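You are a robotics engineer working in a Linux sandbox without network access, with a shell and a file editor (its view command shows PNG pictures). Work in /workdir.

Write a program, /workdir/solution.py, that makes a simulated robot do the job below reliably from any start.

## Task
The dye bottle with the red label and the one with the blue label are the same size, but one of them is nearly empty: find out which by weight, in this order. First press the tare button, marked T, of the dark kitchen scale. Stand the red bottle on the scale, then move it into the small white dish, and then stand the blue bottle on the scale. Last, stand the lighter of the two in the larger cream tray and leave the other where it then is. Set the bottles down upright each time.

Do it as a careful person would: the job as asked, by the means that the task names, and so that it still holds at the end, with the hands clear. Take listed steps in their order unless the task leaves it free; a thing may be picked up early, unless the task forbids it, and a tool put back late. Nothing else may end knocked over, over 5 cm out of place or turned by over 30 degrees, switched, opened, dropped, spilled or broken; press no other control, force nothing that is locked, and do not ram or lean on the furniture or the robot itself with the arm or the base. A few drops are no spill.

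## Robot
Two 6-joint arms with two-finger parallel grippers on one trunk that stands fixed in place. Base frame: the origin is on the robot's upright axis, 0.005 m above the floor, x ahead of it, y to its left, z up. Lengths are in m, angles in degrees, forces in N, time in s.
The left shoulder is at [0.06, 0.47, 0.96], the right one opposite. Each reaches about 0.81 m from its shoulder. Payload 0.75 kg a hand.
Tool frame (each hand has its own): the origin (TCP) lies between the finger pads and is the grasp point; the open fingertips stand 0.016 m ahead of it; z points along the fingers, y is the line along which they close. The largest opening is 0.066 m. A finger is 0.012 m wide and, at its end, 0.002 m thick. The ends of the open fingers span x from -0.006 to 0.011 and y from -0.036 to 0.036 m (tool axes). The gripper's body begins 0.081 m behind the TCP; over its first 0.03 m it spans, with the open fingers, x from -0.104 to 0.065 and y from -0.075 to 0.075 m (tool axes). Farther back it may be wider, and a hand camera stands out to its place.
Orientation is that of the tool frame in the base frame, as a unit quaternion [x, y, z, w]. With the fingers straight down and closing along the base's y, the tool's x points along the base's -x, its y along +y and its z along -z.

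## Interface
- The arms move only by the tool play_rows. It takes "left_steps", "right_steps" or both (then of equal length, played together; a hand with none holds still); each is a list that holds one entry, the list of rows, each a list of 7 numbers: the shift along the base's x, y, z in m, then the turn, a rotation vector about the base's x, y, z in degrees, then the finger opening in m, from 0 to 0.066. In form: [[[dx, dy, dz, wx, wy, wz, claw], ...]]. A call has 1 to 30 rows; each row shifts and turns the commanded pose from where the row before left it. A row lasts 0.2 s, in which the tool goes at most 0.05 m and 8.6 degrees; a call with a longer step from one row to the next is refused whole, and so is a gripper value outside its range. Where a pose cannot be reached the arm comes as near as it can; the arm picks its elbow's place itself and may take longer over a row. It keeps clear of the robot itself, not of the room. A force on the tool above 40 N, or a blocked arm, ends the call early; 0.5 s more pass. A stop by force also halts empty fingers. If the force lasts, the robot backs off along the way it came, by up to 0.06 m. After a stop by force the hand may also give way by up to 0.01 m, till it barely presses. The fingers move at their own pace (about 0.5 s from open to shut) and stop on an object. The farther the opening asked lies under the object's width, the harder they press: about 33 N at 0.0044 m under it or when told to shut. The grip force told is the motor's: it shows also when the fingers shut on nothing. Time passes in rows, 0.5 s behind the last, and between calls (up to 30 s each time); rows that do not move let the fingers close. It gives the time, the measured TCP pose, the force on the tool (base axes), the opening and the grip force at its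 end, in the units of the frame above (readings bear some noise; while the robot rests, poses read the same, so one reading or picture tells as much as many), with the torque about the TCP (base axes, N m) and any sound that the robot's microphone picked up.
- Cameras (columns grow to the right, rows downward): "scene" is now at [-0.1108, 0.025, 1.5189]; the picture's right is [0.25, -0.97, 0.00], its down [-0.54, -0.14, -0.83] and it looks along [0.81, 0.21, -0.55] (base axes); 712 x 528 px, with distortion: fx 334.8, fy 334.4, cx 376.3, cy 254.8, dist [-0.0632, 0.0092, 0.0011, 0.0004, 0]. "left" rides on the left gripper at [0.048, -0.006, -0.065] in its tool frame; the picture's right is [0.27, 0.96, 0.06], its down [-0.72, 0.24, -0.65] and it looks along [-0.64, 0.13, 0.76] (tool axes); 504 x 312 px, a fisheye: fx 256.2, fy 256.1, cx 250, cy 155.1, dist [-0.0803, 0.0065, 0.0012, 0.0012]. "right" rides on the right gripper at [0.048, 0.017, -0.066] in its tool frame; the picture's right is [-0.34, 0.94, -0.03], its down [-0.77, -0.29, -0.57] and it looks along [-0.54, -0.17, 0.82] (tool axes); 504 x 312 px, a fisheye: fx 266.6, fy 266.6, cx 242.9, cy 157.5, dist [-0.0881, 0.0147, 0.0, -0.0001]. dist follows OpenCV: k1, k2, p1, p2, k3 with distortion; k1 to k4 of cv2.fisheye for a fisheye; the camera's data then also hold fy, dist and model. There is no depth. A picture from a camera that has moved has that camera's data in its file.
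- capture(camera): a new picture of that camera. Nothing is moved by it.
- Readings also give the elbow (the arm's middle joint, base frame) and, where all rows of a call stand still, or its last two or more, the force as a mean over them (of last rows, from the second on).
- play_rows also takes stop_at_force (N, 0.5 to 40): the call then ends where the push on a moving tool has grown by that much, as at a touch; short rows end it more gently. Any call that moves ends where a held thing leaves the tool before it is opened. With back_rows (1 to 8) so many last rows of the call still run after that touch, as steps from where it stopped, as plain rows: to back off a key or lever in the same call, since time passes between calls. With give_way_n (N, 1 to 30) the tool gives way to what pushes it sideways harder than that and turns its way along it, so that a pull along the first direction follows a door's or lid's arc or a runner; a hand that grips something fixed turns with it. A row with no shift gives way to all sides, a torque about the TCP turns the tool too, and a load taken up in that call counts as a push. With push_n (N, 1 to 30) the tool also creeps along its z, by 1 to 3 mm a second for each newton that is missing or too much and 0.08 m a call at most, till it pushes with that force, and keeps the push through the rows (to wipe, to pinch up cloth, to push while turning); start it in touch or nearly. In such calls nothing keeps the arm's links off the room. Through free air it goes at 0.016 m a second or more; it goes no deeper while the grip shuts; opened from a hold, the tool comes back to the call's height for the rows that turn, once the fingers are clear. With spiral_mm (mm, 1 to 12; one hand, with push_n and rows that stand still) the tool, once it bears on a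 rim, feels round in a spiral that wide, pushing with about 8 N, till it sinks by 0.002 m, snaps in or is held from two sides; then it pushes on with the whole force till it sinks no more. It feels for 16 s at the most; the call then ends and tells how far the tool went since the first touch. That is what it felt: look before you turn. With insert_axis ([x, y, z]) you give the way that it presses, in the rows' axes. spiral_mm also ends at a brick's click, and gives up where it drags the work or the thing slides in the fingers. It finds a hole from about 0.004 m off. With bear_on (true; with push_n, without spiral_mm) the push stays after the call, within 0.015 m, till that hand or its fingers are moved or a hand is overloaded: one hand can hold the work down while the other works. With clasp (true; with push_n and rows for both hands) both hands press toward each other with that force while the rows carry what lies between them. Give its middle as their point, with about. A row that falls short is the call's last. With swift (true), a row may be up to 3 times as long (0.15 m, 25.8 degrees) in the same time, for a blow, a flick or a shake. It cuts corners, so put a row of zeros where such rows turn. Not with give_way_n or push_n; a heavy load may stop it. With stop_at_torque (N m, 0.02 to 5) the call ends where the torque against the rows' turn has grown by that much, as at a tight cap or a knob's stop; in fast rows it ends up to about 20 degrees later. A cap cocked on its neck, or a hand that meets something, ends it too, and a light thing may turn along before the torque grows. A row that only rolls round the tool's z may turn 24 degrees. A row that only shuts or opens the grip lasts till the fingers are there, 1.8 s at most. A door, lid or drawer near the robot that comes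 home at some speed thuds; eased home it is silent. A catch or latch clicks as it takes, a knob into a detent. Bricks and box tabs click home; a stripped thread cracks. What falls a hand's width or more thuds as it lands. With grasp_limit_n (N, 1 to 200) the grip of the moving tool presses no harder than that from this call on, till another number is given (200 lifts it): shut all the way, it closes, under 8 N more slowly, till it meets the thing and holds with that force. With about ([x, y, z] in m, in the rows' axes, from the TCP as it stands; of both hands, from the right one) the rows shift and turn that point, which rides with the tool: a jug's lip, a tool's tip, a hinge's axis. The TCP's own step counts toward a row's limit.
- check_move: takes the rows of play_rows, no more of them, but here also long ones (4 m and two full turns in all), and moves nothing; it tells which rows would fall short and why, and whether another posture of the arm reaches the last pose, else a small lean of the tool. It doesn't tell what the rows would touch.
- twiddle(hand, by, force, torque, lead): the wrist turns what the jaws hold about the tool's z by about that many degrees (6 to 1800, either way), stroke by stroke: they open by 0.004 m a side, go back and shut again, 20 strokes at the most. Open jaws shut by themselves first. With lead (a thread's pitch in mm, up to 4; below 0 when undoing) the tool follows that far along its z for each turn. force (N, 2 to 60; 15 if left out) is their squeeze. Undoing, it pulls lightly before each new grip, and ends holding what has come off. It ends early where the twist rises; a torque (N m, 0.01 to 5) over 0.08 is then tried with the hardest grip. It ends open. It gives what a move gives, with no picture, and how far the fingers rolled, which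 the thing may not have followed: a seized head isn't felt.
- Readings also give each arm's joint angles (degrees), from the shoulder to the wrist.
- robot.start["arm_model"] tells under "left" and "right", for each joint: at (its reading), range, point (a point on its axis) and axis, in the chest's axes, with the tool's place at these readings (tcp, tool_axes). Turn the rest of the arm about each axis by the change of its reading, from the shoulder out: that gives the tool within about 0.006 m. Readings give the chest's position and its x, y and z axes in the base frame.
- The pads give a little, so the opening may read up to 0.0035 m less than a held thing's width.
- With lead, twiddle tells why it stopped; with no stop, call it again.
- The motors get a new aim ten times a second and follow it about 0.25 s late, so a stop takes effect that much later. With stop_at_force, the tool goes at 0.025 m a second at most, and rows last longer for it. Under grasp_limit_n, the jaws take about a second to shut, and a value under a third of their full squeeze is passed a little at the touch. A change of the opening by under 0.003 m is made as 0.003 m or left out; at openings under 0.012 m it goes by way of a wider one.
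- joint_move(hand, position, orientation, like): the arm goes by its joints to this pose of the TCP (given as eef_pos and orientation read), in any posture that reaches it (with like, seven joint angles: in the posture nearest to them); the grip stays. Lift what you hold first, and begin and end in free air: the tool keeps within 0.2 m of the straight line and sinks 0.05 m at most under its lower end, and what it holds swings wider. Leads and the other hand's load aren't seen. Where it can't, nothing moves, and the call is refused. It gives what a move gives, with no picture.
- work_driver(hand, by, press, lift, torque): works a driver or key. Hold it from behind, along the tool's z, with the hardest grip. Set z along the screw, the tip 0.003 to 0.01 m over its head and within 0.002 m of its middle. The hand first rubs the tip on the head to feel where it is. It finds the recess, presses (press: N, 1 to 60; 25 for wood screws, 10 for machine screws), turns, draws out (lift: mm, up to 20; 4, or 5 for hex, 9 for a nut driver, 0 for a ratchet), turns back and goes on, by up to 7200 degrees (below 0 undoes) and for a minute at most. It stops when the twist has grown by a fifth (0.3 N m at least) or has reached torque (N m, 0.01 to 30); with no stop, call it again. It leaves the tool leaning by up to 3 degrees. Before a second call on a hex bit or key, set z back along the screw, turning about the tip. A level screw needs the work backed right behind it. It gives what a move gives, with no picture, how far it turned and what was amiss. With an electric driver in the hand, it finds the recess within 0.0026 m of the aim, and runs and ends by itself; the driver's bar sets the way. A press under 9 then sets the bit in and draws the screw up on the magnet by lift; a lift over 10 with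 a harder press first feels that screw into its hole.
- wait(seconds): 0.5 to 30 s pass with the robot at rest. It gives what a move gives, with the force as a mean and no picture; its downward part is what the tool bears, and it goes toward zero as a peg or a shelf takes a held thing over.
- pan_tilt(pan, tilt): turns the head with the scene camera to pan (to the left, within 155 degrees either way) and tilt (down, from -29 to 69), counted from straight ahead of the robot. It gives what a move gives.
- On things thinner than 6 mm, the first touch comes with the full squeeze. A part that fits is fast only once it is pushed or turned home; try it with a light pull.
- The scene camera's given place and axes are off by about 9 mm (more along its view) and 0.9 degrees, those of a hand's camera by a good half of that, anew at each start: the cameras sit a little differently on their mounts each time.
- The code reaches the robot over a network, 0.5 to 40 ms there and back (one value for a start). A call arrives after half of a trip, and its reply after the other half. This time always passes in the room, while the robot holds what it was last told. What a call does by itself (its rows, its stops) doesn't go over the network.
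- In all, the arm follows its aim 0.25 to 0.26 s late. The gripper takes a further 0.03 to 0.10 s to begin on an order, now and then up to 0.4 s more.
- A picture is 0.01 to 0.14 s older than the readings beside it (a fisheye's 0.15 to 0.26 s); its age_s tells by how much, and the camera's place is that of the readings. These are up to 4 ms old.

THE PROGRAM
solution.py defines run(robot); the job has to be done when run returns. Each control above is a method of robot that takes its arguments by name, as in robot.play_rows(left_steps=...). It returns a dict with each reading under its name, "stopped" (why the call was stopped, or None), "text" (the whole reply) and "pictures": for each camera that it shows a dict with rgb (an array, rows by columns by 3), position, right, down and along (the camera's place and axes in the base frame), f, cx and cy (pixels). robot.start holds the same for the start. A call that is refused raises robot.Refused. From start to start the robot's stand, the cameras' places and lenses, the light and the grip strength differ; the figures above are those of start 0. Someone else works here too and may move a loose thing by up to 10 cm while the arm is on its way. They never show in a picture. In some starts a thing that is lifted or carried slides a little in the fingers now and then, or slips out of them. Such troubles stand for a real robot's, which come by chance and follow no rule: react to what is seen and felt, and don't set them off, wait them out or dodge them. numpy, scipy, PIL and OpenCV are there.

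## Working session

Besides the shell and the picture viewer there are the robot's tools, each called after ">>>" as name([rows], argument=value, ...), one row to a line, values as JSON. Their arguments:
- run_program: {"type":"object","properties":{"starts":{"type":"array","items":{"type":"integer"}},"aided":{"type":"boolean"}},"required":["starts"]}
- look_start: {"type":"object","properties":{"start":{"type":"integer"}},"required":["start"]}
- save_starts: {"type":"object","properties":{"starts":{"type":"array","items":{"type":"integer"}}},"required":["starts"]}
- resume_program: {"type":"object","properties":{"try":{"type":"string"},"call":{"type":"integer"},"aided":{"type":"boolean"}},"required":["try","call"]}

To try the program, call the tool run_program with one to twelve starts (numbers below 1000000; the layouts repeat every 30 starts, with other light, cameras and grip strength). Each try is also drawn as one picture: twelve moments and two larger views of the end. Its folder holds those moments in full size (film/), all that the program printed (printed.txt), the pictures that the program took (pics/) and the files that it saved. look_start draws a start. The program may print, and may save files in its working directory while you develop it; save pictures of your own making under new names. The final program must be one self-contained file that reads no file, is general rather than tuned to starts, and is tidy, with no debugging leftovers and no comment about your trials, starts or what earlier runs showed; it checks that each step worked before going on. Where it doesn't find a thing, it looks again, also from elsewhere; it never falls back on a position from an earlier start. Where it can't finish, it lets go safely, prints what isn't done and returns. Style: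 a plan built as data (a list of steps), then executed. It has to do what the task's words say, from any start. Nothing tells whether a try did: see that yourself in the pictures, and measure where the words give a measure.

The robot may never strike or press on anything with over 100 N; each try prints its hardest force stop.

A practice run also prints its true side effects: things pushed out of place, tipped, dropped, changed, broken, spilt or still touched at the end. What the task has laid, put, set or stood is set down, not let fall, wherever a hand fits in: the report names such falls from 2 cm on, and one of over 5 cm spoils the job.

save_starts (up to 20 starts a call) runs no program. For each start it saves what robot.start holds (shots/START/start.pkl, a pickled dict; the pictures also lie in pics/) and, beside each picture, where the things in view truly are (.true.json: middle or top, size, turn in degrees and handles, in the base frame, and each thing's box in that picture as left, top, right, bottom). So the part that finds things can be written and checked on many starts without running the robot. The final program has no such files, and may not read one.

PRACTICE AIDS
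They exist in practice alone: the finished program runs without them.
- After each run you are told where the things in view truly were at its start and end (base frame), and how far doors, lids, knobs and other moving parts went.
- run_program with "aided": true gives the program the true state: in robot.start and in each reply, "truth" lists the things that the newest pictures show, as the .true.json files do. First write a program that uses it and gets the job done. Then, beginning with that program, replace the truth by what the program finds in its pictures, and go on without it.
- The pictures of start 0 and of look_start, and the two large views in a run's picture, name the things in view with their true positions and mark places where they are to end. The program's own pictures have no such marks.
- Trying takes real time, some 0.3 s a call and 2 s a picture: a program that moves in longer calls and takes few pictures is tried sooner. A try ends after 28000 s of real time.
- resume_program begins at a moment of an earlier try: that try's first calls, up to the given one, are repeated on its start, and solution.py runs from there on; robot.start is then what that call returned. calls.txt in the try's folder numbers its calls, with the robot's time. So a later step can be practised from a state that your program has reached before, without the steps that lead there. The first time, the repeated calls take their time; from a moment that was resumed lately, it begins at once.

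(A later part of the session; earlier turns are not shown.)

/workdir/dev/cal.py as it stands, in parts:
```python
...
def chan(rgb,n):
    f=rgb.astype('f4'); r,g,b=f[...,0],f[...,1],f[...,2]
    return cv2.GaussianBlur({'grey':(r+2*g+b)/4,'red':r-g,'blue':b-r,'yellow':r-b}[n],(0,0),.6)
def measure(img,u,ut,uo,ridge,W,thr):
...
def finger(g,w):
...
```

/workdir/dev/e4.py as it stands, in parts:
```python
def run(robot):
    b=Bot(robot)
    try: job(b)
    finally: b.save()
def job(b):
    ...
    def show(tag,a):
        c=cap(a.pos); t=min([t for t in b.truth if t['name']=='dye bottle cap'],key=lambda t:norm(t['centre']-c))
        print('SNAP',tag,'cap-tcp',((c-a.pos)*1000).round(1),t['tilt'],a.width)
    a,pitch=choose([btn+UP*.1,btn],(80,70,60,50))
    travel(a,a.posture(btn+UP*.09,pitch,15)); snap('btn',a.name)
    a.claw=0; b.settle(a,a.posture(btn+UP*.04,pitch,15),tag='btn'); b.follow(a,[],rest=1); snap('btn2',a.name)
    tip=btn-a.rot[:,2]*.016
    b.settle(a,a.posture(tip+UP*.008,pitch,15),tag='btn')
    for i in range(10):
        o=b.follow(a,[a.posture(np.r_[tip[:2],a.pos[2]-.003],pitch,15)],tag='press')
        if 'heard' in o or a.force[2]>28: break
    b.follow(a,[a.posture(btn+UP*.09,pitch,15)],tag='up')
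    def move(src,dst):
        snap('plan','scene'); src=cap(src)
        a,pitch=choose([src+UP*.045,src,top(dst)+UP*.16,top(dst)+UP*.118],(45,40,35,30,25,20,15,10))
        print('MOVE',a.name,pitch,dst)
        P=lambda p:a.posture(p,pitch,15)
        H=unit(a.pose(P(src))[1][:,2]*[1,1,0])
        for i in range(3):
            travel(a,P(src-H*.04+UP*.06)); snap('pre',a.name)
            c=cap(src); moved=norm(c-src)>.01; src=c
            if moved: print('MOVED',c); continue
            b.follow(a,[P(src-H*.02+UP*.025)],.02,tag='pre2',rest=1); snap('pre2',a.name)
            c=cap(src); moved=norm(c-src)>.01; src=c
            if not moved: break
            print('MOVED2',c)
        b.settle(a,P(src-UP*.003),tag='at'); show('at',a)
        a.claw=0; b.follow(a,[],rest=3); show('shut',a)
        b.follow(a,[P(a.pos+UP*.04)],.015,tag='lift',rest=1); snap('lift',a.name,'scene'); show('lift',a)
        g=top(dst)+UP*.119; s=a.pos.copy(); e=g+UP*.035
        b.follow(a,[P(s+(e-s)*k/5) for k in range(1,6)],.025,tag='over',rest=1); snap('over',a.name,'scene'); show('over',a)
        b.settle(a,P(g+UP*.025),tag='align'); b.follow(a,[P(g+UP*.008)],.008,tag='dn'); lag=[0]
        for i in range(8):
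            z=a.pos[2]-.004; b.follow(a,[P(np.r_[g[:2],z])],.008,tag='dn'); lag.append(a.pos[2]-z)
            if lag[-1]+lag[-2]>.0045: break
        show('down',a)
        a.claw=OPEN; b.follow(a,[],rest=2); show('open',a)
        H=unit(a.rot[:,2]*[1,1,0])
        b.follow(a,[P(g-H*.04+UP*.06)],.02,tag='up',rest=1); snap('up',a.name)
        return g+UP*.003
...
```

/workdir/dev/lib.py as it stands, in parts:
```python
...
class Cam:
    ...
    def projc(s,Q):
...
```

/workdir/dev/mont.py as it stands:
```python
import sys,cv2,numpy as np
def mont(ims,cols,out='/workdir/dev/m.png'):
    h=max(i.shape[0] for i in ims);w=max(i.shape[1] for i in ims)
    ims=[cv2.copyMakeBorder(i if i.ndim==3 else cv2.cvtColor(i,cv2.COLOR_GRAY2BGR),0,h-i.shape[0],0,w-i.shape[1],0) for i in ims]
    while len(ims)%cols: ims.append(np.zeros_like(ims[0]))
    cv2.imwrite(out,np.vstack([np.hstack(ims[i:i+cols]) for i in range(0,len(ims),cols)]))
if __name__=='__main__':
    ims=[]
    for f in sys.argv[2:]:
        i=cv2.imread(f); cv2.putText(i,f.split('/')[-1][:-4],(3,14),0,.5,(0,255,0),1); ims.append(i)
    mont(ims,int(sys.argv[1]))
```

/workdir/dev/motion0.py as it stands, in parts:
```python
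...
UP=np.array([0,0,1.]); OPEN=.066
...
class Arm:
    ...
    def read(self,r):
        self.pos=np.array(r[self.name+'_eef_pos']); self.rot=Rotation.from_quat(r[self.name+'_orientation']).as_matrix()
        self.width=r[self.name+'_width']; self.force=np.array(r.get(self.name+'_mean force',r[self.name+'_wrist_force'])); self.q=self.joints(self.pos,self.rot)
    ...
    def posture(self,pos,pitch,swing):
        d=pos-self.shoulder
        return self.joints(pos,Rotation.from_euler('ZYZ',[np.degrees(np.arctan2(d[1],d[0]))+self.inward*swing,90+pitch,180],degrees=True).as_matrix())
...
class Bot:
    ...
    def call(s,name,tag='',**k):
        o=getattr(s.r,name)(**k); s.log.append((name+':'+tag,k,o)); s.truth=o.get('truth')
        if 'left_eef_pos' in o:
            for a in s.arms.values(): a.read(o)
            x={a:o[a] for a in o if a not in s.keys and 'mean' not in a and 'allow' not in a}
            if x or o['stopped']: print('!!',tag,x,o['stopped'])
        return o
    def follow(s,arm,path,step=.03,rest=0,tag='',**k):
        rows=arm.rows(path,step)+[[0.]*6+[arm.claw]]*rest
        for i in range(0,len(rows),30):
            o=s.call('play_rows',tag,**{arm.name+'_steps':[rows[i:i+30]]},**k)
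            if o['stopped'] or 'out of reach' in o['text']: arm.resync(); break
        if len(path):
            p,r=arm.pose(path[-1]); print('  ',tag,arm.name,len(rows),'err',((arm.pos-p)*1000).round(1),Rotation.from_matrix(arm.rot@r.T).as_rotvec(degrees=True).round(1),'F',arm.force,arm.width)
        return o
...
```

```bash
cd /workdir; f(){ grep -v "^!!.*N'} None" $1 | sed "s/'stops so far[^N]*N',//" | cut -c1-150; }; f runs/007_start3/printed.txt | grep -B3 -A2 '^!!' | head -40; echo =======; f runs/007_start4/printed.txt | grep -v " dn \|align" | head -75
```

```text
   press right 1 err [-0.5  0.   0.3] [-0.2  0.3 -0.1] F [0.3 2.1 7.4] 0.0
   press right 1 err [ 0.5 -0.2  0.1] [ 0.   0.1 -0.1] F [0.8 2.6 7.4] 0.0
   press right 1 err [ 0.2 -0.6 -0.5] [ 0.1 -0.2 -0.2] F [3.1 1.9 7.2] 0.0
!! press {'heard': 'click'} None
   press right 1 err [ 0.2 -0.5  1.1] [-0.1  0.  -0. ] F [-1.6 -5.   5.5] 0.0
   up right 3 err [ 2.2  3.6 -6.3] [-0.4  0.2  0.2] F [ 0.3 -0.1 -9.6] 0.0
--
   travel right 29 err [-1.6  0.2  5.1] [-0.7 -1.8 -0.4] F [9.8 1.6 6.5] 0.0
   pre2 right 4 err [-2.6 -0.9 -2.8] [ 0.   0.4 -0.1] F [-5.1  1.   7.7] 0.0
   at right 3 err [ 4.8 -0.  22.1] [ 0.6 -3.9 -1. ] F [-8.6 -2.4 31.6] 0.0
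!! at { 'stopped in row 2 (right hand)': 'the force on the tool passed its limit at 41 N (the readings are from after the stop); the commanded pose is
   at right 2 err [ 6.2  1.  22.5] [ 1.  -4.5 -0.7] F [1.2 0.  2.2] 0.0
   at right 2 err [ 5.5  2.6 21.5] [ 1.2 -4.  -0.9] F [-0.8 -2.7 33.1] 0.0
!! at { 'stopped in row 2 (right hand)': 'the force on the tool passed its limit at 51 N (the readings are from after the stop); the commanded pose is
   at right 2 err [ 6.4 -0.4 22.3] [ 0.8 -4.5 -1. ] F [ 0.6 -3.   3.5] 0.0
SNAP at cap-tcp [ -6.4   0.4 -19.3] 0 0.0
=======
   park left 28 err [ 0.2 -0.3  2.6] [-0.2  1.6  0.4] F [ 7.3  4.6 12.9] 0.066
   park right 32 err [-0.1 -3.3  4.2] [-0.3  1.9 -0.4] F [ 8.3 -5.3 13.3] 0.066
   travel left 37 err [-0.1  6.3 -2.4] [ 0.1  0.3 -0. ] F [-9.6 12.1 -5.8] 0.066
   btn left 4 err [-1.6 -0.6 -1.1] [0.4 0.4 0. ] F [ 3.6 -1.7  6.8] 0.0
   btn left 1 err [ 0.1 -0.8 -2.3] [ 0.3 -0.   0.1] F [  9.6 -11.7   2.6] 0.0
   btn left 1 err [-0.9  0.5 -2.4] [ 0.2  0.2 -0. ] F [ 10.7 -13.4   1.5] 0.0
   btn left 1 err [ 0.9 -0.9  1.2] [-0.3  0.1 -0. ] F [-1.6  0.9 -8.4] 0.0
   btn left 2 err [-0.3  0.9  1.9] [-0.  -0.1 -0. ] F [ 3.  -4.3  5. ] 0.0
   btn left 1 err [-0.6  1.   1.4] [-0.2 -0.3  0. ] F [-0.1 -0.3  5.4] 0.0
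   press left 1 err [ 0.6 -1.1  0.8] [-0.1 -0.2 -0. ] F [-8.6 12.5 -3.2] 0.0
   press left 1 err [-0.2 -0.8  0. ] [-0.1  0.1 -0.1] F [ 3.3 -3.6  7.1] 0.0
!! press {'heard': 'click'} None
   press left 1 err [0.5 0.6 0.3] [-0.  -0.1  0.3] F [ 2.3 -3.7  7.9] 0.0
   up left 3 err [ 1.2 -1.7 -4.7] [ 0.5  0.1 -0.2] F [-1.3  1.2 -8.6] 0.0
MOVE left 40 kitchen scale pan
   travel left 21 err [3.4 3.  4. ] [ 0.2 -0.2  0.8] F [-19.3  16.   -7.3] 0.0
   pre2 left 4 err [1.  1.7 5.2] [-0.7 -0.5  0.5] F [-1.6  3.2  3.3] 0.0
   at left 3 err [-0.7 -1.8 27.3] [-2.2 -1.9  0.1] F [-14.8  12.4   8.3] 0.0
!! at { 'stopped in row 2 (left hand)': 'the force on the tool passed its limit at 40 N (the readings are from after the stop); the commanded pose is 
   at left 2 err [-0.2  0.1 27.7] [-2.5 -1.9  0.1] F [-11.2   8.9  -3.8] 0.0
   at left 2 err [-0.5  0.1 27.2] [-2.3 -2.   0.1] F [-5.3  5.1  9.9] 0.0
   at left 2 err [-1.9 -1.  27. ] [-2.2 -1.9  0.2] F [ 3.  -1.2 24. ] 0.0
SNAP at cap-tcp [  1.9   1.  -24. ] 0 0.0
SNAP shut cap-tcp [  2.   1. -24.] 0 0.0
   lift left 5 err [  2.7  -1.  -38.2] [ 3.4  2.5 -0.1] F [-21.8  18.2  -3.8] 0.0
SNAP lift cap-tcp [ -0.7   2.  -25.8] 0 0.0
   over left 18 err [ 1.1 -1.9 -9.8] [ 1.3  1.6 -0. ] F [ 14.9 -11.3   3.5] 0.0
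SNAP over cap-tcp [  13.9  -24.1 -115.2] 89 0.0
SNAP down cap-tcp [ 14.4 -26.  -68.9] 89 0.0
SNAP open cap-tcp [ 15.  -25.7 -67.7] 89 0.066
   up left 6 err [ 3.4 -1.9 -1.6] [ 0.2 -0.   0.1] F [ 0.1 -0.1 -9.6] 0.066
MOVE left 30 gem dish
   travel left 19 err [-0.4  5.1  4.5] [-0.3 -0.4  0.5] F [ 1.6 -0.7  2.9] 0.066
   pre2 left 4 err [-0.5  0.  -1.7] [0.3 0.  0. ] F [-9.8  9.6  2.8] 0.066
   at left 3 err [ 3.4  1.7 22.5] [-1.5 -1.6  1. ] F [-18.1  17.   20. ] 0.066
!! at { 'stopped in row 2 (left hand)': 'the force on the tool passed its limit at 58 N (the readings are from after the stop); the commanded pose is 
   at left 2 err [ 2.6  0.6 23.9] [-1.8 -2.3  0.2] F [ 0.1 -1.1  0.2] 0.066
   at left 2 err [ 0.6 -1.2 22.6] [-0.8 -2.8 -0.6] F [ 1.4 -0.7 14.2] 0.066
   at left 2 err [ 3.7  1.  23.7] [-2.1 -1.9  0.4] F [-6.5  3.7 33.9] 0.066
SNAP at cap-tcp [ -3.7   0.  -20.7] 89 0.066
SNAP shut cap-tcp [ -1.7 -10.1 -31. ] 103 0.0
   lift left 6 err [ -3.4  -3.6 -40.1] [ 3.   3.  -0.3] F [-2.7  1.2 -1.3] 0.0
SNAP lift cap-tcp [  7.7  -4.5 -30.9] 102 0.0
   over left 20 err [  6.3   2.9 -13.5] [0.8 0.8 0.3] F [ 9.4 -5.5  6.2] 0.0
SNAP over cap-tcp [ -80.3   16.1 -115.5] 90 0.0
SNAP down cap-tcp [-75.1  18.3 -92.7] 90 0.0
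SNAP open cap-tcp [-75.   18.1 -92.2] 90 0.066
   up left 5 err [-0.6 -1.9 -0.3] [ 0.1 -0.1 -0.3] F [ 23.8 -13.9   3.4] 0.066
MOVE left 45 kitchen scale pan
   travel left 20 err [-5.5 -0.3 12.8] [-0.7 -1.3  0. ] F [2.6 0.9 8.5] 0.066
   pre2 left 4 err [-0.8  1.5 -0.7] [ 0.1 -0.3 -0.1] F [1.7 0.8 7. ] 0.066
   at left 3 err [-1.4  0.5 -0.8] [ 0.2  0.1 -0. ] F [-12.6   5.8  -2.5] 0.066
SNAP at cap-tcp [ 1.4 -0.5  3.8] 0 0.066
SNAP shut cap-tcp [-2.9 -2.   3.3] 2 0.0331
   lift left 4 err [ 0.4  0.2 -9.1] [0.8 1.2 0. ] F [ 3.8 -0.5 -8.7] 0.0331
SNAP lift cap-tcp [-2.3 -1.2  4.4] 3 0.0331
   over left 11 err [1.1 0.3 3.5] [-0.4 -0.3  0. ] F [-12.2  10.3  -9. ] 0.0331
SNAP over cap-tcp [-2.1 -0.3  2.5] 3 0.0331
SNAP down cap-tcp [-3.1 -0.9  3.6] 3 0.0331
SNAP open cap-tcp [3.7 0.5 6.5] 0 0.066
   up left 5 err [ 2.5 -2.  -3. ] [ 0.3  0.2 -0.5] F [ 0.2 -0.1 -7.7] 0.066
MOVE left 45 finished work tray
!! travel { 'stopped in row 17 (left hand)': 'the force on the tool passed its limit at 40 N (the readings are from after the stop); the commanded pos
   travel left 17 err [ 3.  -0.8 51.4] [-6.3 -1.8  3.7] F [-7.8  5.4 -3. ] 0.0658
!! pre2 { 'stopped in row 6 (left hand)': 'the force on the tool passed its limit at 40 N (the readings are from after the stop); the commanded pose i
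   pre2 left 6 err [ 1.6 -4.8 87.4] [-9.2 -2.9  4.4] F [-7.6  4.8 -1.9] 0.066
   at left 8 err [ 3.9 -1.7 47.5] [-4.2 -3.1  1.4] F [-15.3  11.2  17.5] 0.0655
!! at { 'stopped in row 4 (left hand)': 'the force on the tool passed its limit at 40 N (the readings are from after the stop); the commanded pose is 
   at left 4 err [ 4.8 -2.1 48. ] [-4.3 -2.7  1.5] F [-9.8  5.5 -1.9] 0.0658
   at left 4 err [ 5.1 -2.4 47.3] [-4.4 -2.8  1.9] F [ 0.9  3.7 22.8] 0.0655
!! at { 'stopped in row 4 (left hand)': 'the force on the tool passed its limit at 42 N (the readings are from after the stop); the commanded pose is 
   at left 4 err [ 4.6 -2.  48.1] [-4.4 -2.6  1.7] F [0.4 1.  1.7] 0.066
SNAP at cap-tcp [ -2.6   1.  -45.1] 90 0.066
SNAP shut cap-tcp [ -2.1   5.1 -44.6] 89 0.0
   lift left 4 err [0.  0.3 0. ] [-0.3 -0.2  0.2] F [-19.8  14.8  -6.4] 0.0
```

```bash
cd /workdir; python3 - <<'E'
s=open('dev/e4.py').read()
s=s.replace("""    b.follow(a,[a.posture(btn+UP*.09,pitch,15)],tag='up')
""","""    b.follow(a,[a.posture(np.r_[tip[:2],a.pos[2]-.003],pitch,15)],tag='press')
    b.follow(a,[a.posture(btn+UP*.09,pitch,15)],tag='up'); a.claw=OPEN
""")
s=s.replace("show('shut',a)","show('shut',a)\n        if a.width<.02: raise RuntimeError('missed')")
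s=s.replace("show('over',a)","show('over',a)\n        if a.width<.02: raise RuntimeError('lost')")
s=s.replace("""    try: job(b)
""","""    import contextlib
    try:
        with open('out.txt','w') as f, contextlib.redirect_stdout(f): job(b)
    except RuntimeError as e:
        print('ABORT',e)
        for c in ('scene','left','right'): b.call('capture','abort',camera=c)
""")
open('dev/e4.py','w').write(s)
s=open('dev/motion0.py').read()
s=s.replace("            if o['stopped'] or 'out of reach'","            if o['stopped']: raise RuntimeError(tag+o['stopped'])\n            if o['stopped'] or 'out of reach'").replace("and 'allow' not in a}","and 'allow' not in a and 'so far' not in a}")
open('dev/motion0.py','w').write(s)
E
cat dev/motion0.py dev/e4.py > solution.py
```

```text
(no output)
```

>>> run_program(starts=[4,5,7,8,12,26,28,29], aided=true)

```text
start 4: the program ran to its end; ended at 128 s after 118 calls; force stops 0; side effects: none; picture: runs/008_start4/film.png
truly, at the start (base frame, m): kitchen scale tare button middle [0.33, 0.141, 0.923], slid to -0.0 (shut 0.0, open 0.002); dye bottle middle [0.548, -0.016, 0.966], turned 151.0 degrees; kitchen scale pan top [0.445, 0.115, 0.922], turned -130.0 degrees; gem dish top [0.626, 0.033, 0.907], turned 135.0 degrees; dye bottle middle [0.489, 0.278, 0.966], turned 146.0 degrees; finished work tray top [0.597, 0.227, 0.907], turned 151.0 degrees; dye bottle cap middle [0.489, 0.278, 1.024], turned 146.0 degrees; kitchen scale middle [0.431, 0.127, 0.913], turned -130.0 degrees; dye bottle cap middle [0.548, -0.016, 1.024], turned 151.0 degrees; finished work tray middle [0.597, 0.227, 0.913], turned 151.0 degrees; gem dish middle [0.626, 0.033, 0.913], turned 135.0 degrees
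truly, at the end (base frame, m): kitchen scale tare button middle [0.33, 0.141, 0.923], slid to -0.0 (shut 0.0, open 0.002); dye bottle middle [0.597, 0.227, 0.97], turned 172.0 degrees; kitchen scale pan top [0.445, 0.115, 0.922], turned -130.0 degrees; gem dish top [0.626, 0.033, 0.907], turned 135.0 degrees; dye bottle middle [0.445, 0.115, 0.984], turned 128.0 degrees; finished work tray top [0.598, 0.227, 0.907], turned 151.0 degrees
truly, parts that move: kitchen scale tare button slides from 0 (shut) to 2 (open) mm: -0 at the start, -0 to 2 on the way, -0 at the end

start 5: the program ran to its end; ended at 139 s after 111 calls; force stops 0; side effects: none; picture: runs/008_start5/film.png
truly, at the start (base frame, m): kitchen scale tare button middle [0.332, 0.128, 0.938], slid to -0.0 (shut 0.0, open 0.002); dye bottle middle [0.532, -0.047, 0.982], turned 152.0 degrees; kitchen scale pan top [0.444, 0.09, 0.937], turned -136.0 degrees; gem dish top [0.619, 0.042, 0.922], turned 141.0 degrees; dye bottle middle [0.496, 0.262, 0.982], turned 120.0 degrees; finished work tray top [0.592, 0.201, 0.922], turned 115.0 degrees; dye bottle cap middle [0.496, 0.262, 1.04], turned 120.0 degrees; kitchen scale middle [0.431, 0.103, 0.928], turned -136.0 degrees; dye bottle cap middle [0.532, -0.047, 1.04], turned 152.0 degrees; finished work tray middle [0.592, 0.201, 0.928], turned 115.0 degrees; gem dish middle [0.619, 0.042, 0.928], turned 141.0 degrees
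truly, at the end (base frame, m): kitchen scale tare button middle [0.332, 0.128, 0.938], slid to -0.0 (shut 0.0, open 0.002); dye bottle middle [0.591, 0.201, 0.986], turned -176.0 degrees; kitchen scale pan top [0.444, 0.09, 0.937], turned -136.0 degrees; gem dish top [0.619, 0.042, 0.922], turned 141.0 degrees; dye bottle middle [0.443, 0.09, 1.0], turned 100.0 degrees; finished work tray top [0.592, 0.201, 0.922], turned 115.0 degrees
truly, parts that move: kitchen scale tare button slides from 0 (shut) to 2 (open) mm: -0 at the start, -0 to 2 on the way, -0 at the end

start 7: the program ran to its end; ended at 117 s after 111 calls; force stops 0; side effects: none; picture: runs/008_start7/film.png
truly, at the start (base frame, m): kitchen scale tare button middle [0.366, -0.145, 0.923], slid to -0.0 (shut 0.0, open 0.002); dye bottle middle [0.398, -0.394, 0.967], turned 111.0 degrees; kitchen scale pan top [0.429, -0.244, 0.922], turned -175.0 degrees; gem dish top [0.511, -0.409, 0.907], turned 105.0 degrees; dye bottle middle [0.575, -0.15, 0.967], turned 78.0 degrees; finished work tray top [0.607, -0.262, 0.907], turned 91.0 degrees; dye bottle cap middle [0.398, -0.394, 1.025], turned 111.0 degrees; kitchen scale middle [0.428, -0.226, 0.913], turned -175.0 degrees; gem dish middle [0.511, -0.409, 0.913], turned 105.0 degrees; dye bottle cap middle [0.575, -0.15, 1.025], turned 78.0 degrees; finished work tray middle [0.607, -0.262, 0.913], turned 91.0 degrees; dye bottle cap middle [0.686, -0.438, 1.025], turned 93.0 degrees; dye bottle middle [0.686, -0.438, 0.967], turned 93.0 degrees
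truly, at the end (base frame, m): kitchen scale tare button middle [0.366, -0.145, 0.923], slid to -0.0 (shut 0.0, open 0.002); dye bottle middle [0.609, -0.263, 0.971], turned 119.0 degrees; kitchen scale pan top [0.429, -0.244, 0.922], turned -175.0 degrees; gem dish top [0.511, -0.409, 0.907], turned 105.0 degrees; dye bottle middle [0.43, -0.243, 0.985], turned 77.0 degrees; finished work tray top [0.607, -0.262, 0.907], turned 91.0 degrees; dye bottle cap middle [0.43, -0.243, 1.043], turned 77.0 degrees; gem dish middle [0.511, -0.409, 0.913], turned 105.0 degrees
truly, parts that move: kitchen scale tare button slides from 0 (shut) to 2 (open) mm: -0 at the start, -0 to 2 on the way, -0 at the end

start 8: the program ran to its end; ended at 116 s after 112 calls; force stops 0; side effects: none; picture: runs/008_start8/film.png
truly, at the start (base frame, m): kitchen scale tare button middle [0.302, 0.163, 0.921], slid to -0.0 (shut 0.0, open 0.002); dye bottle middle [0.52, 0.024, 0.965], turned 151.0 degrees; kitchen scale pan top [0.418, 0.147, 0.92], turned -126.0 degrees; gem dish top [0.584, 0.09, 0.905], turned 160.0 degrees; dye bottle middle [0.45, 0.32, 0.965], turned 152.0 degrees; finished work tray top [0.559, 0.251, 0.905], turned 140.0 degrees; dye bottle cap middle [0.45, 0.32, 1.023], turned 152.0 degrees; kitchen scale middle [0.404, 0.157, 0.911], turned -126.0 degrees; finished work tray middle [0.559, 0.251, 0.911], turned 140.0 degrees; dye bottle cap middle [0.52, 0.024, 1.023], turned 151.0 degrees; gem dish middle [0.584, 0.09, 0.911], turned 160.0 degrees; dye bottle cap middle [0.741, 0.21, 1.023], turned 142.0 degrees; dye bottle middle [0.741, 0.21, 0.965], turned 142.0 degrees
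truly, at the end (base frame, m): kitchen scale tare button middle [0.302, 0.163, 0.921], slid to -0.0 (shut 0.0, open 0.002); dye bottle middle [0.559, 0.252, 0.969], turned 171.0 degrees; kitchen scale pan top [0.418, 0.147, 0.92], turned -126.0 degrees; gem dish top [0.584, 0.09, 0.905], turned 160.0 degrees; dye bottle middle [0.418, 0.143, 0.983], turned 131.0 degrees; finished work tray top [0.559, 0.251, 0.905], turned 140.0 degrees
truly, parts that move: kitchen scale tare button slides from 0 (shut) to 2 (open) mm: -0 at the start, -0 to 2 on the way, -0 at the end

start 12: the program ran to its end; ended at 108 s after 106 calls; force stops 0; side effects: none; picture: runs/008_start12/film.png
truly, at the start (base frame, m): kitchen scale tare button middle [0.339, -0.314, 0.932], slid to -0.0 (shut 0.0, open 0.002); dye bottle middle [0.349, -0.574, 0.975], turned 103.0 degrees; kitchen scale pan top [0.384, -0.423, 0.931], turned 175.0 degrees; gem dish top [0.431, -0.603, 0.916], turned 73.0 degrees; dye bottle middle [0.527, -0.346, 0.975], turned 84.0 degrees; finished work tray top [0.563, -0.457, 0.916], turned 106.0 degrees; dye bottle cap middle [0.527, -0.346, 1.033], turned 84.0 degrees; kitchen scale middle [0.386, -0.405, 0.922], turned 175.0 degrees; dye bottle cap middle [0.349, -0.574, 1.033], turned 103.0 degrees; finished work tray middle [0.563, -0.457, 0.922], turned 106.0 degrees; gem dish middle [0.431, -0.603, 0.922], turned 73.0 degrees
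truly, at the end (base frame, m): kitchen scale tare button middle [0.339, -0.314, 0.932], slid to -0.0 (shut 0.0, open 0.002); dye bottle middle [0.565, -0.459, 0.979], turned 125.0 degrees; kitchen scale pan top [0.384, -0.423, 0.931], turned 175.0 degrees; gem dish top [0.431, -0.603, 0.916], turned 73.0 degrees; dye bottle middle [0.385, -0.422, 0.993], turned 78.0 degrees; finished work tray top [0.563, -0.457, 0.916], turned 106.0 degrees; dye bottle cap middle [0.385, -0.422, 1.051], turned 78.0 degrees; gem dish middle [0.431, -0.603, 0.922], turned 73.0 degrees; dye bottle cap middle [0.565, -0.459, 1.037], turned 125.0 degrees; dye bottle cap middle [0.632, -0.639, 1.033], turned 89.0 degrees; kitchen scale middle [0.386, -0.405, 0.922], turned 175.0 degrees; dye bottle middle [0.632, -0.639, 0.975], turned 89.0 degrees; finished work tray middle [0.563, -0.457, 0.922], turned 106.0 degrees
truly, parts that move: kitchen scale tare button slides from 0 (shut) to 2 (open) mm: -0 at the start, -0 to 2 on the way, -0 at the end

start 26: the program ran to its end; ended at 145 s after 119 calls; force stops 0; side effects: none; picture: runs/008_start26/film.png
truly, at the start (base frame, m): kitchen scale tare button middle [0.352, 0.12, 0.929], slid to -0.0 (shut 0.0, open 0.002); dye bottle middle [0.52, -0.07, 0.973], turned 116.0 degrees; kitchen scale pan top [0.458, 0.069, 0.928], turned -143.0 degrees; gem dish top [0.6, -0.033, 0.913], turned 115.0 degrees; dye bottle middle [0.521, 0.222, 0.973], turned 113.0 degrees; finished work tray top [0.617, 0.153, 0.913], turned 143.0 degrees; dye bottle cap middle [0.52, -0.07, 1.031], turned 116.0 degrees; dye bottle cap middle [0.521, 0.222, 1.031], turned 113.0 degrees; kitchen scale middle [0.447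, 0.083, 0.919], turned -143.0 degrees; gem dish middle [0.6, -0.033, 0.919], turned 115.0 degrees; finished work tray middle [0.617, 0.153, 0.919], turned 143.0 degrees
truly, at the end (base frame, m): kitchen scale tare button middle [0.352, 0.12, 0.929], slid to -0.0 (shut 0.0, open 0.002); dye bottle middle [0.617, 0.151, 0.977], turned 126.0 degrees; kitchen scale pan top [0.458, 0.069, 0.928], turned -143.0 degrees; gem dish top [0.6, -0.033, 0.913], turned 115.0 degrees; dye bottle middle [0.46, 0.067, 0.991], turned 96.0 degrees; finished work tray top [0.617, 0.153, 0.913], turned 143.0 degrees
truly, parts that move: kitchen scale tare button slides from 0 (shut) to 2 (open) mm: -0 at the start, -0 to 2 on the way, -0 at the end

start 28: the program ran to its end; ended at 143 s after 116 calls; force stops 0; side effects: none; picture: runs/008_start28/film.png
truly, at the start (base frame, m): kitchen scale tare button middle [0.312, 0.136, 0.934], slid to -0.0 (shut 0.0, open 0.002); dye bottle middle [0.524, -0.041, 0.977], turned 138.0 degrees; kitchen scale pan top [0.423, 0.095, 0.933], turned -138.0 degrees; gem dish top [0.606, 0.026, 0.918], turned 156.0 degrees; dye bottle middle [0.461, 0.247, 0.977], turned 146.0 degrees; finished work tray top [0.565, 0.2, 0.918], turned 145.0 degrees; dye bottle cap middle [0.461, 0.247, 1.035], turned 146.0 degrees; dye bottle cap middle [0.524, -0.041, 1.035], turned 138.0 degrees; kitchen scale middle [0.411, 0.108, 0.924], turned -138.0 degrees; finished work tray middle [0.565, 0.2, 0.924], turned 145.0 degrees; gem dish middle [0.606, 0.026, 0.924], turned 156.0 degrees
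truly, at the end (base frame, m): kitchen scale tare button middle [0.312, 0.136, 0.934], slid to -0.0 (shut 0.0, open 0.002); dye bottle middle [0.567, 0.201, 0.981], turned 170.0 degrees; kitchen scale pan top [0.423, 0.095, 0.933], turned -138.0 degrees; gem dish top [0.606, 0.026, 0.918], turned 156.0 degrees; dye bottle middle [0.424, 0.095, 0.995], turned 130.0 degrees; finished work tray top [0.565, 0.2, 0.918], turned 145.0 degrees
truly, parts that move: kitchen scale tare button slides from 0 (shut) to 2 (open) mm: -0 at the start, -0 to 1.3 on the way, -0 at the end

start 29: the program ran to its end; ended at 117 s after 106 calls; force stops 0; side effects: none; picture: runs/008_start29/film.png
truly, at the start (base frame, m): kitchen scale tare button middle [0.324, 0.147, 0.933], slid to -0.0 (shut 0.0, open 0.002); dye bottle middle [0.521, -0.019, 0.976], turned 125.0 degrees; kitchen scale pan top [0.437, 0.112, 0.931], turned -135.0 degrees; gem dish top [0.605, 0.031, 0.916], turned 153.0 degrees; dye bottle middle [0.491, 0.281, 0.976], turned 130.0 degrees; finished work tray top [0.593, 0.212, 0.916], turned 131.0 degrees; dye bottle cap middle [0.491, 0.281, 1.034], turned 130.0 degrees; dye bottle cap middle [0.521, -0.019, 1.034], turned 125.0 degrees; kitchen scale middle [0.424, 0.124, 0.922], turned -135.0 degrees; finished work tray middle [0.593, 0.212, 0.922], turned 131.0 degrees; gem dish middle [0.605, 0.031, 0.922], turned 153.0 degrees
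truly, at the end (base frame, m): kitchen scale tare button middle [0.324, 0.147, 0.933], slid to -0.0 (shut 0.0, open 0.002); dye bottle middle [0.595, 0.211, 0.98], turned 153.0 degrees; kitchen scale pan top [0.437, 0.112, 0.931], turned -135.0 degrees; gem dish top [0.606, 0.032, 0.916], turned 153.0 degrees; dye bottle middle [0.437, 0.114, 0.994], turned 111.0 degrees; finished work tray top [0.593, 0.212, 0.916], turned 131.0 degrees
truly, parts that move: kitchen scale tare button slides from 0 (shut) to 2 (open) mm: -0 at the start, -0 to 2 on the way, -0 at the end
```

```bash
cd /workdir; grep -h "MOVED\|^!!" runs/008*/out.txt | sort | uniq -c | cut -c1-200; for s in 4 5 7 8 12 26 28 29; do echo -n "$s: "; grep "SNAP \(shut\|lift\|over\|down\)\|^MOVE " runs/008_start$s/out.txt | sed -E 's/SNAP .*\[.* +([-0-9.]+) *\] ([0-9]+).*/\1(\2)/; s/MOVE (.)[a-z]* ([0-9]+).*/| \1\2/' | tr '\n' ' '; echo; done
cat > dev/data.py <<'E'
import pickle,glob,numpy as np
def views(pattern):
    for f in sorted(glob.glob(f'/workdir/runs/{pattern}/log.pkl')):
        L=pickle.load(open(f,'rb')); last=L[0][2]; out=[]
        for j,(n,k,o) in enumerate(L):
            if 'left_eef_pos' in o: last=o
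            if n.startswith('capture'): out.append(dict(j=j,tag=n[8:],cam=k['camera'],pic=o['pictures'][k['camera']],read=last,truth=o.get('truth')))
        yield f.split('/')[-2],L[0][2],out
E
cat > dev/calf.py <<'E'
from cal import *
from data import views
S=[]
for run,st,V in views('00[58]*'):
    O=[]
    for v in V:
        if v['cam']=='scene' or v['tag'] not in('pre','up','btn2','pre2'): continue
        h=v['cam'];c=Cam(v['pic']);o=v['read'];p=np.array(o[h+'_eef_pos']);R=Rot.from_quat(o[h+'_orientation']).as_matrix()
        O.append((c,R.T@(c.p-p),R.T@c.R,o[h+'_width'],chan(c.rgb,'grey')))
    S.append([o for o in O if o[3]>.06])
g0=np.array([-.006,.006,.2,.2,.35,.002,.016,0.002]); gs=np.array([.0003,.0003,.2,.02,.3,.001,.0002,.003])
def pr(o,e,P):
    c,t,R=o[:3]; return c.projc((P-t-R@e[:3])@(R@Rot.from_rotvec(e[3:]).as_matrix()))
x=np.r_[g0,np.zeros(6*len(S))]; es=np.array([.0025,.0025,.004,.006,.006,.006])
for W in (16,8,4,3):
    M=[]
    for i,O in enumerate(S):
        for o in O:
            F=finger(x[:8],o[3]); e=x[8+6*i:14+6*i]
            M.append((i,o,*measure(o[4],pr(o,e,F[:,0]),pr(o,e,F[:,0]+.001*F[:,1]),pr(o,e,F[:,0]+.001*F[:,2]),False,W,25)))
    def res(x):
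        r=[(x[:8]-g0)/gs,(x[8:].reshape(-1,6)/es).ravel()]
        for i,o,m,n,ok in M:
            d=((pr(o,x[8+6*i:14+6*i],finger(x[:8],o[3])[:,0])-m)*n).sum(1)[ok]/(W/5)
            r.append(np.sign(d)*np.sqrt(np.log1p(d*d))*.5)
        return np.concatenate(r)
    s=least_squares(res,x,x_scale=np.r_[gs,np.tile(es,len(S))],max_nfev=8); x=s.x
    print(W,x[:8],np.median(abs(s.fun[80:]))*2*W/5,len(s.fun))
E_=x[8:].reshape(-1,6); print((E_[:,:3]*1000).round(1).T,np.degrees(E_[:,3:]).round(1).T)
E
cd dev; time python3 calf.py
```

```text
      8 !! press {'heard': 'click'} None
4: | l40 3.4(2) 3.7(3) 3.5(3) 3.4(3) | l30 4.2(2) 4.6(3) 3.9(3) 4.5(3) | l45 3.2(2) 3.5(2) 2.3(1) 2.4(1) | l30 5.(3) 3.6(3) 4.5(3) 5.8(3) 
5: | r40 3.(0) 2.8(1) 3.7(0) 3.4(1) | l35 2.5(1) 2.9(1) 2.5(1) 3.1(2) | l45 2.6(0) 2.4(2) 2.2(1) 2.4(0) | l30 3.8(1) 3.8(1) 4.6(2) 4.1(1) 
7: | r45 3.7(0) 2.9(0) 3.6(0) 3.6(0) | r45 3.2(0) 3.3(1) 3.1(1) 3.4(0) | r45 3.7(1) 3.6(2) 3.6(1) 3.8(1) | r45 5.9(0) 5.8(0) 5.4(1) 5.9(1) 
8: | l45 4.3(4) 4.3(3) 5.7(4) 6.(3) | l45 3.7(1) 3.7(1) 3.2(0) 3.4(1) | l45 3.8(2) 4.3(1) 2.6(1) 2.5(2) | l45 3.3(3) 3.5(2) 4.2(2) 5.(2) 
12: | r45 4.(0) 4.3(1) 4.4(0) 5.4(1) | r45 3.(0) 3.6(1) 3.(1) 2.7(0) | r45 4.9(1) 4.8(3) 4.2(2) 5.3(1) | r45 6.5(1) 6.7(1) 6.3(1) 6.6(0) 
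26: | r40 1.8(0) 2.1(1) 0.6(0) 0.5(0) | r35 3.(1) 2.6(1) -3.(3) -3.1(3) | l45 2.1(1) 2.3(2) 2.1(2) 1.7(1) | l20 2.1(3) 2.(3) 2.(3) 1.8(3) 
28: | r40 3.9(2) 4.4(3) 2.8(2) 3.4(2) | l35 4.4(2) 5.4(3) 5.(2) 4.8(2) | l45 5.3(2) 6.(3) 6.5(3) 6.5(2) | l35 3.8(3) 4.(3) 3.(3) 2.6(3) 
29: | l45 3.6(3) 3.4(3) 3.6(4) 3.5(3) | l35 4.5(0) 4.1(1) 4.6(0) 4.1(0) | l45 3.1(3) 3.8(4) 2.9(3) 2.8(4) | l35 -2.2(4) -2.8(4) -3.1(5) -2.9(4) 
16 [-0.0058  0.0059  0.1453  0.2039  0.4003  0.0013  0.016   0.0021] 0.9381823796785783 2967
8 [-0.0056  0.0059  0.1503  0.2183  0.3889 -0.0001  0.0161  0.0018] 0.511639877902939 2959
4 [-0.0056  0.0059  0.163   0.2263  0.3731 -0.0008  0.0161  0.0021] 0.38920860473567115 2785
3 [-0.0057  0.0059  0.1641  0.2279  0.3766 -0.0012  0.0161  0.0022] 0.3549986978655227 2749
[[ -1.4   3.7  -2.   -1.8   0.6   0.2   0.4  -1.1  -0.8  -1.9]
 [ -0.2   2.1   9.2   1.1  -0.3   7.3   4.2   3.1  -1.9   5.2]
 [  4.7   3.  -10.6  -1.4  -5.3  10.4   7.6  -2.   -8.5  -2.8]] [[ 0.1  0.1 -0.  -0.1  0.2 -0.2 -0.1  0.2  0.4 -0. ]
 [-0.2  0.2  0.3 -0.1 -0.3 -0.5 -0.5 -0.5  0.5 -0.7]
 [-0.3  0.3  0.1  0.2 -0.4 -0.3 -0.6 -0.8  1.  -0.5]]
real	0m42.599s
user	0m45.207s
sys	0m0.281s
```

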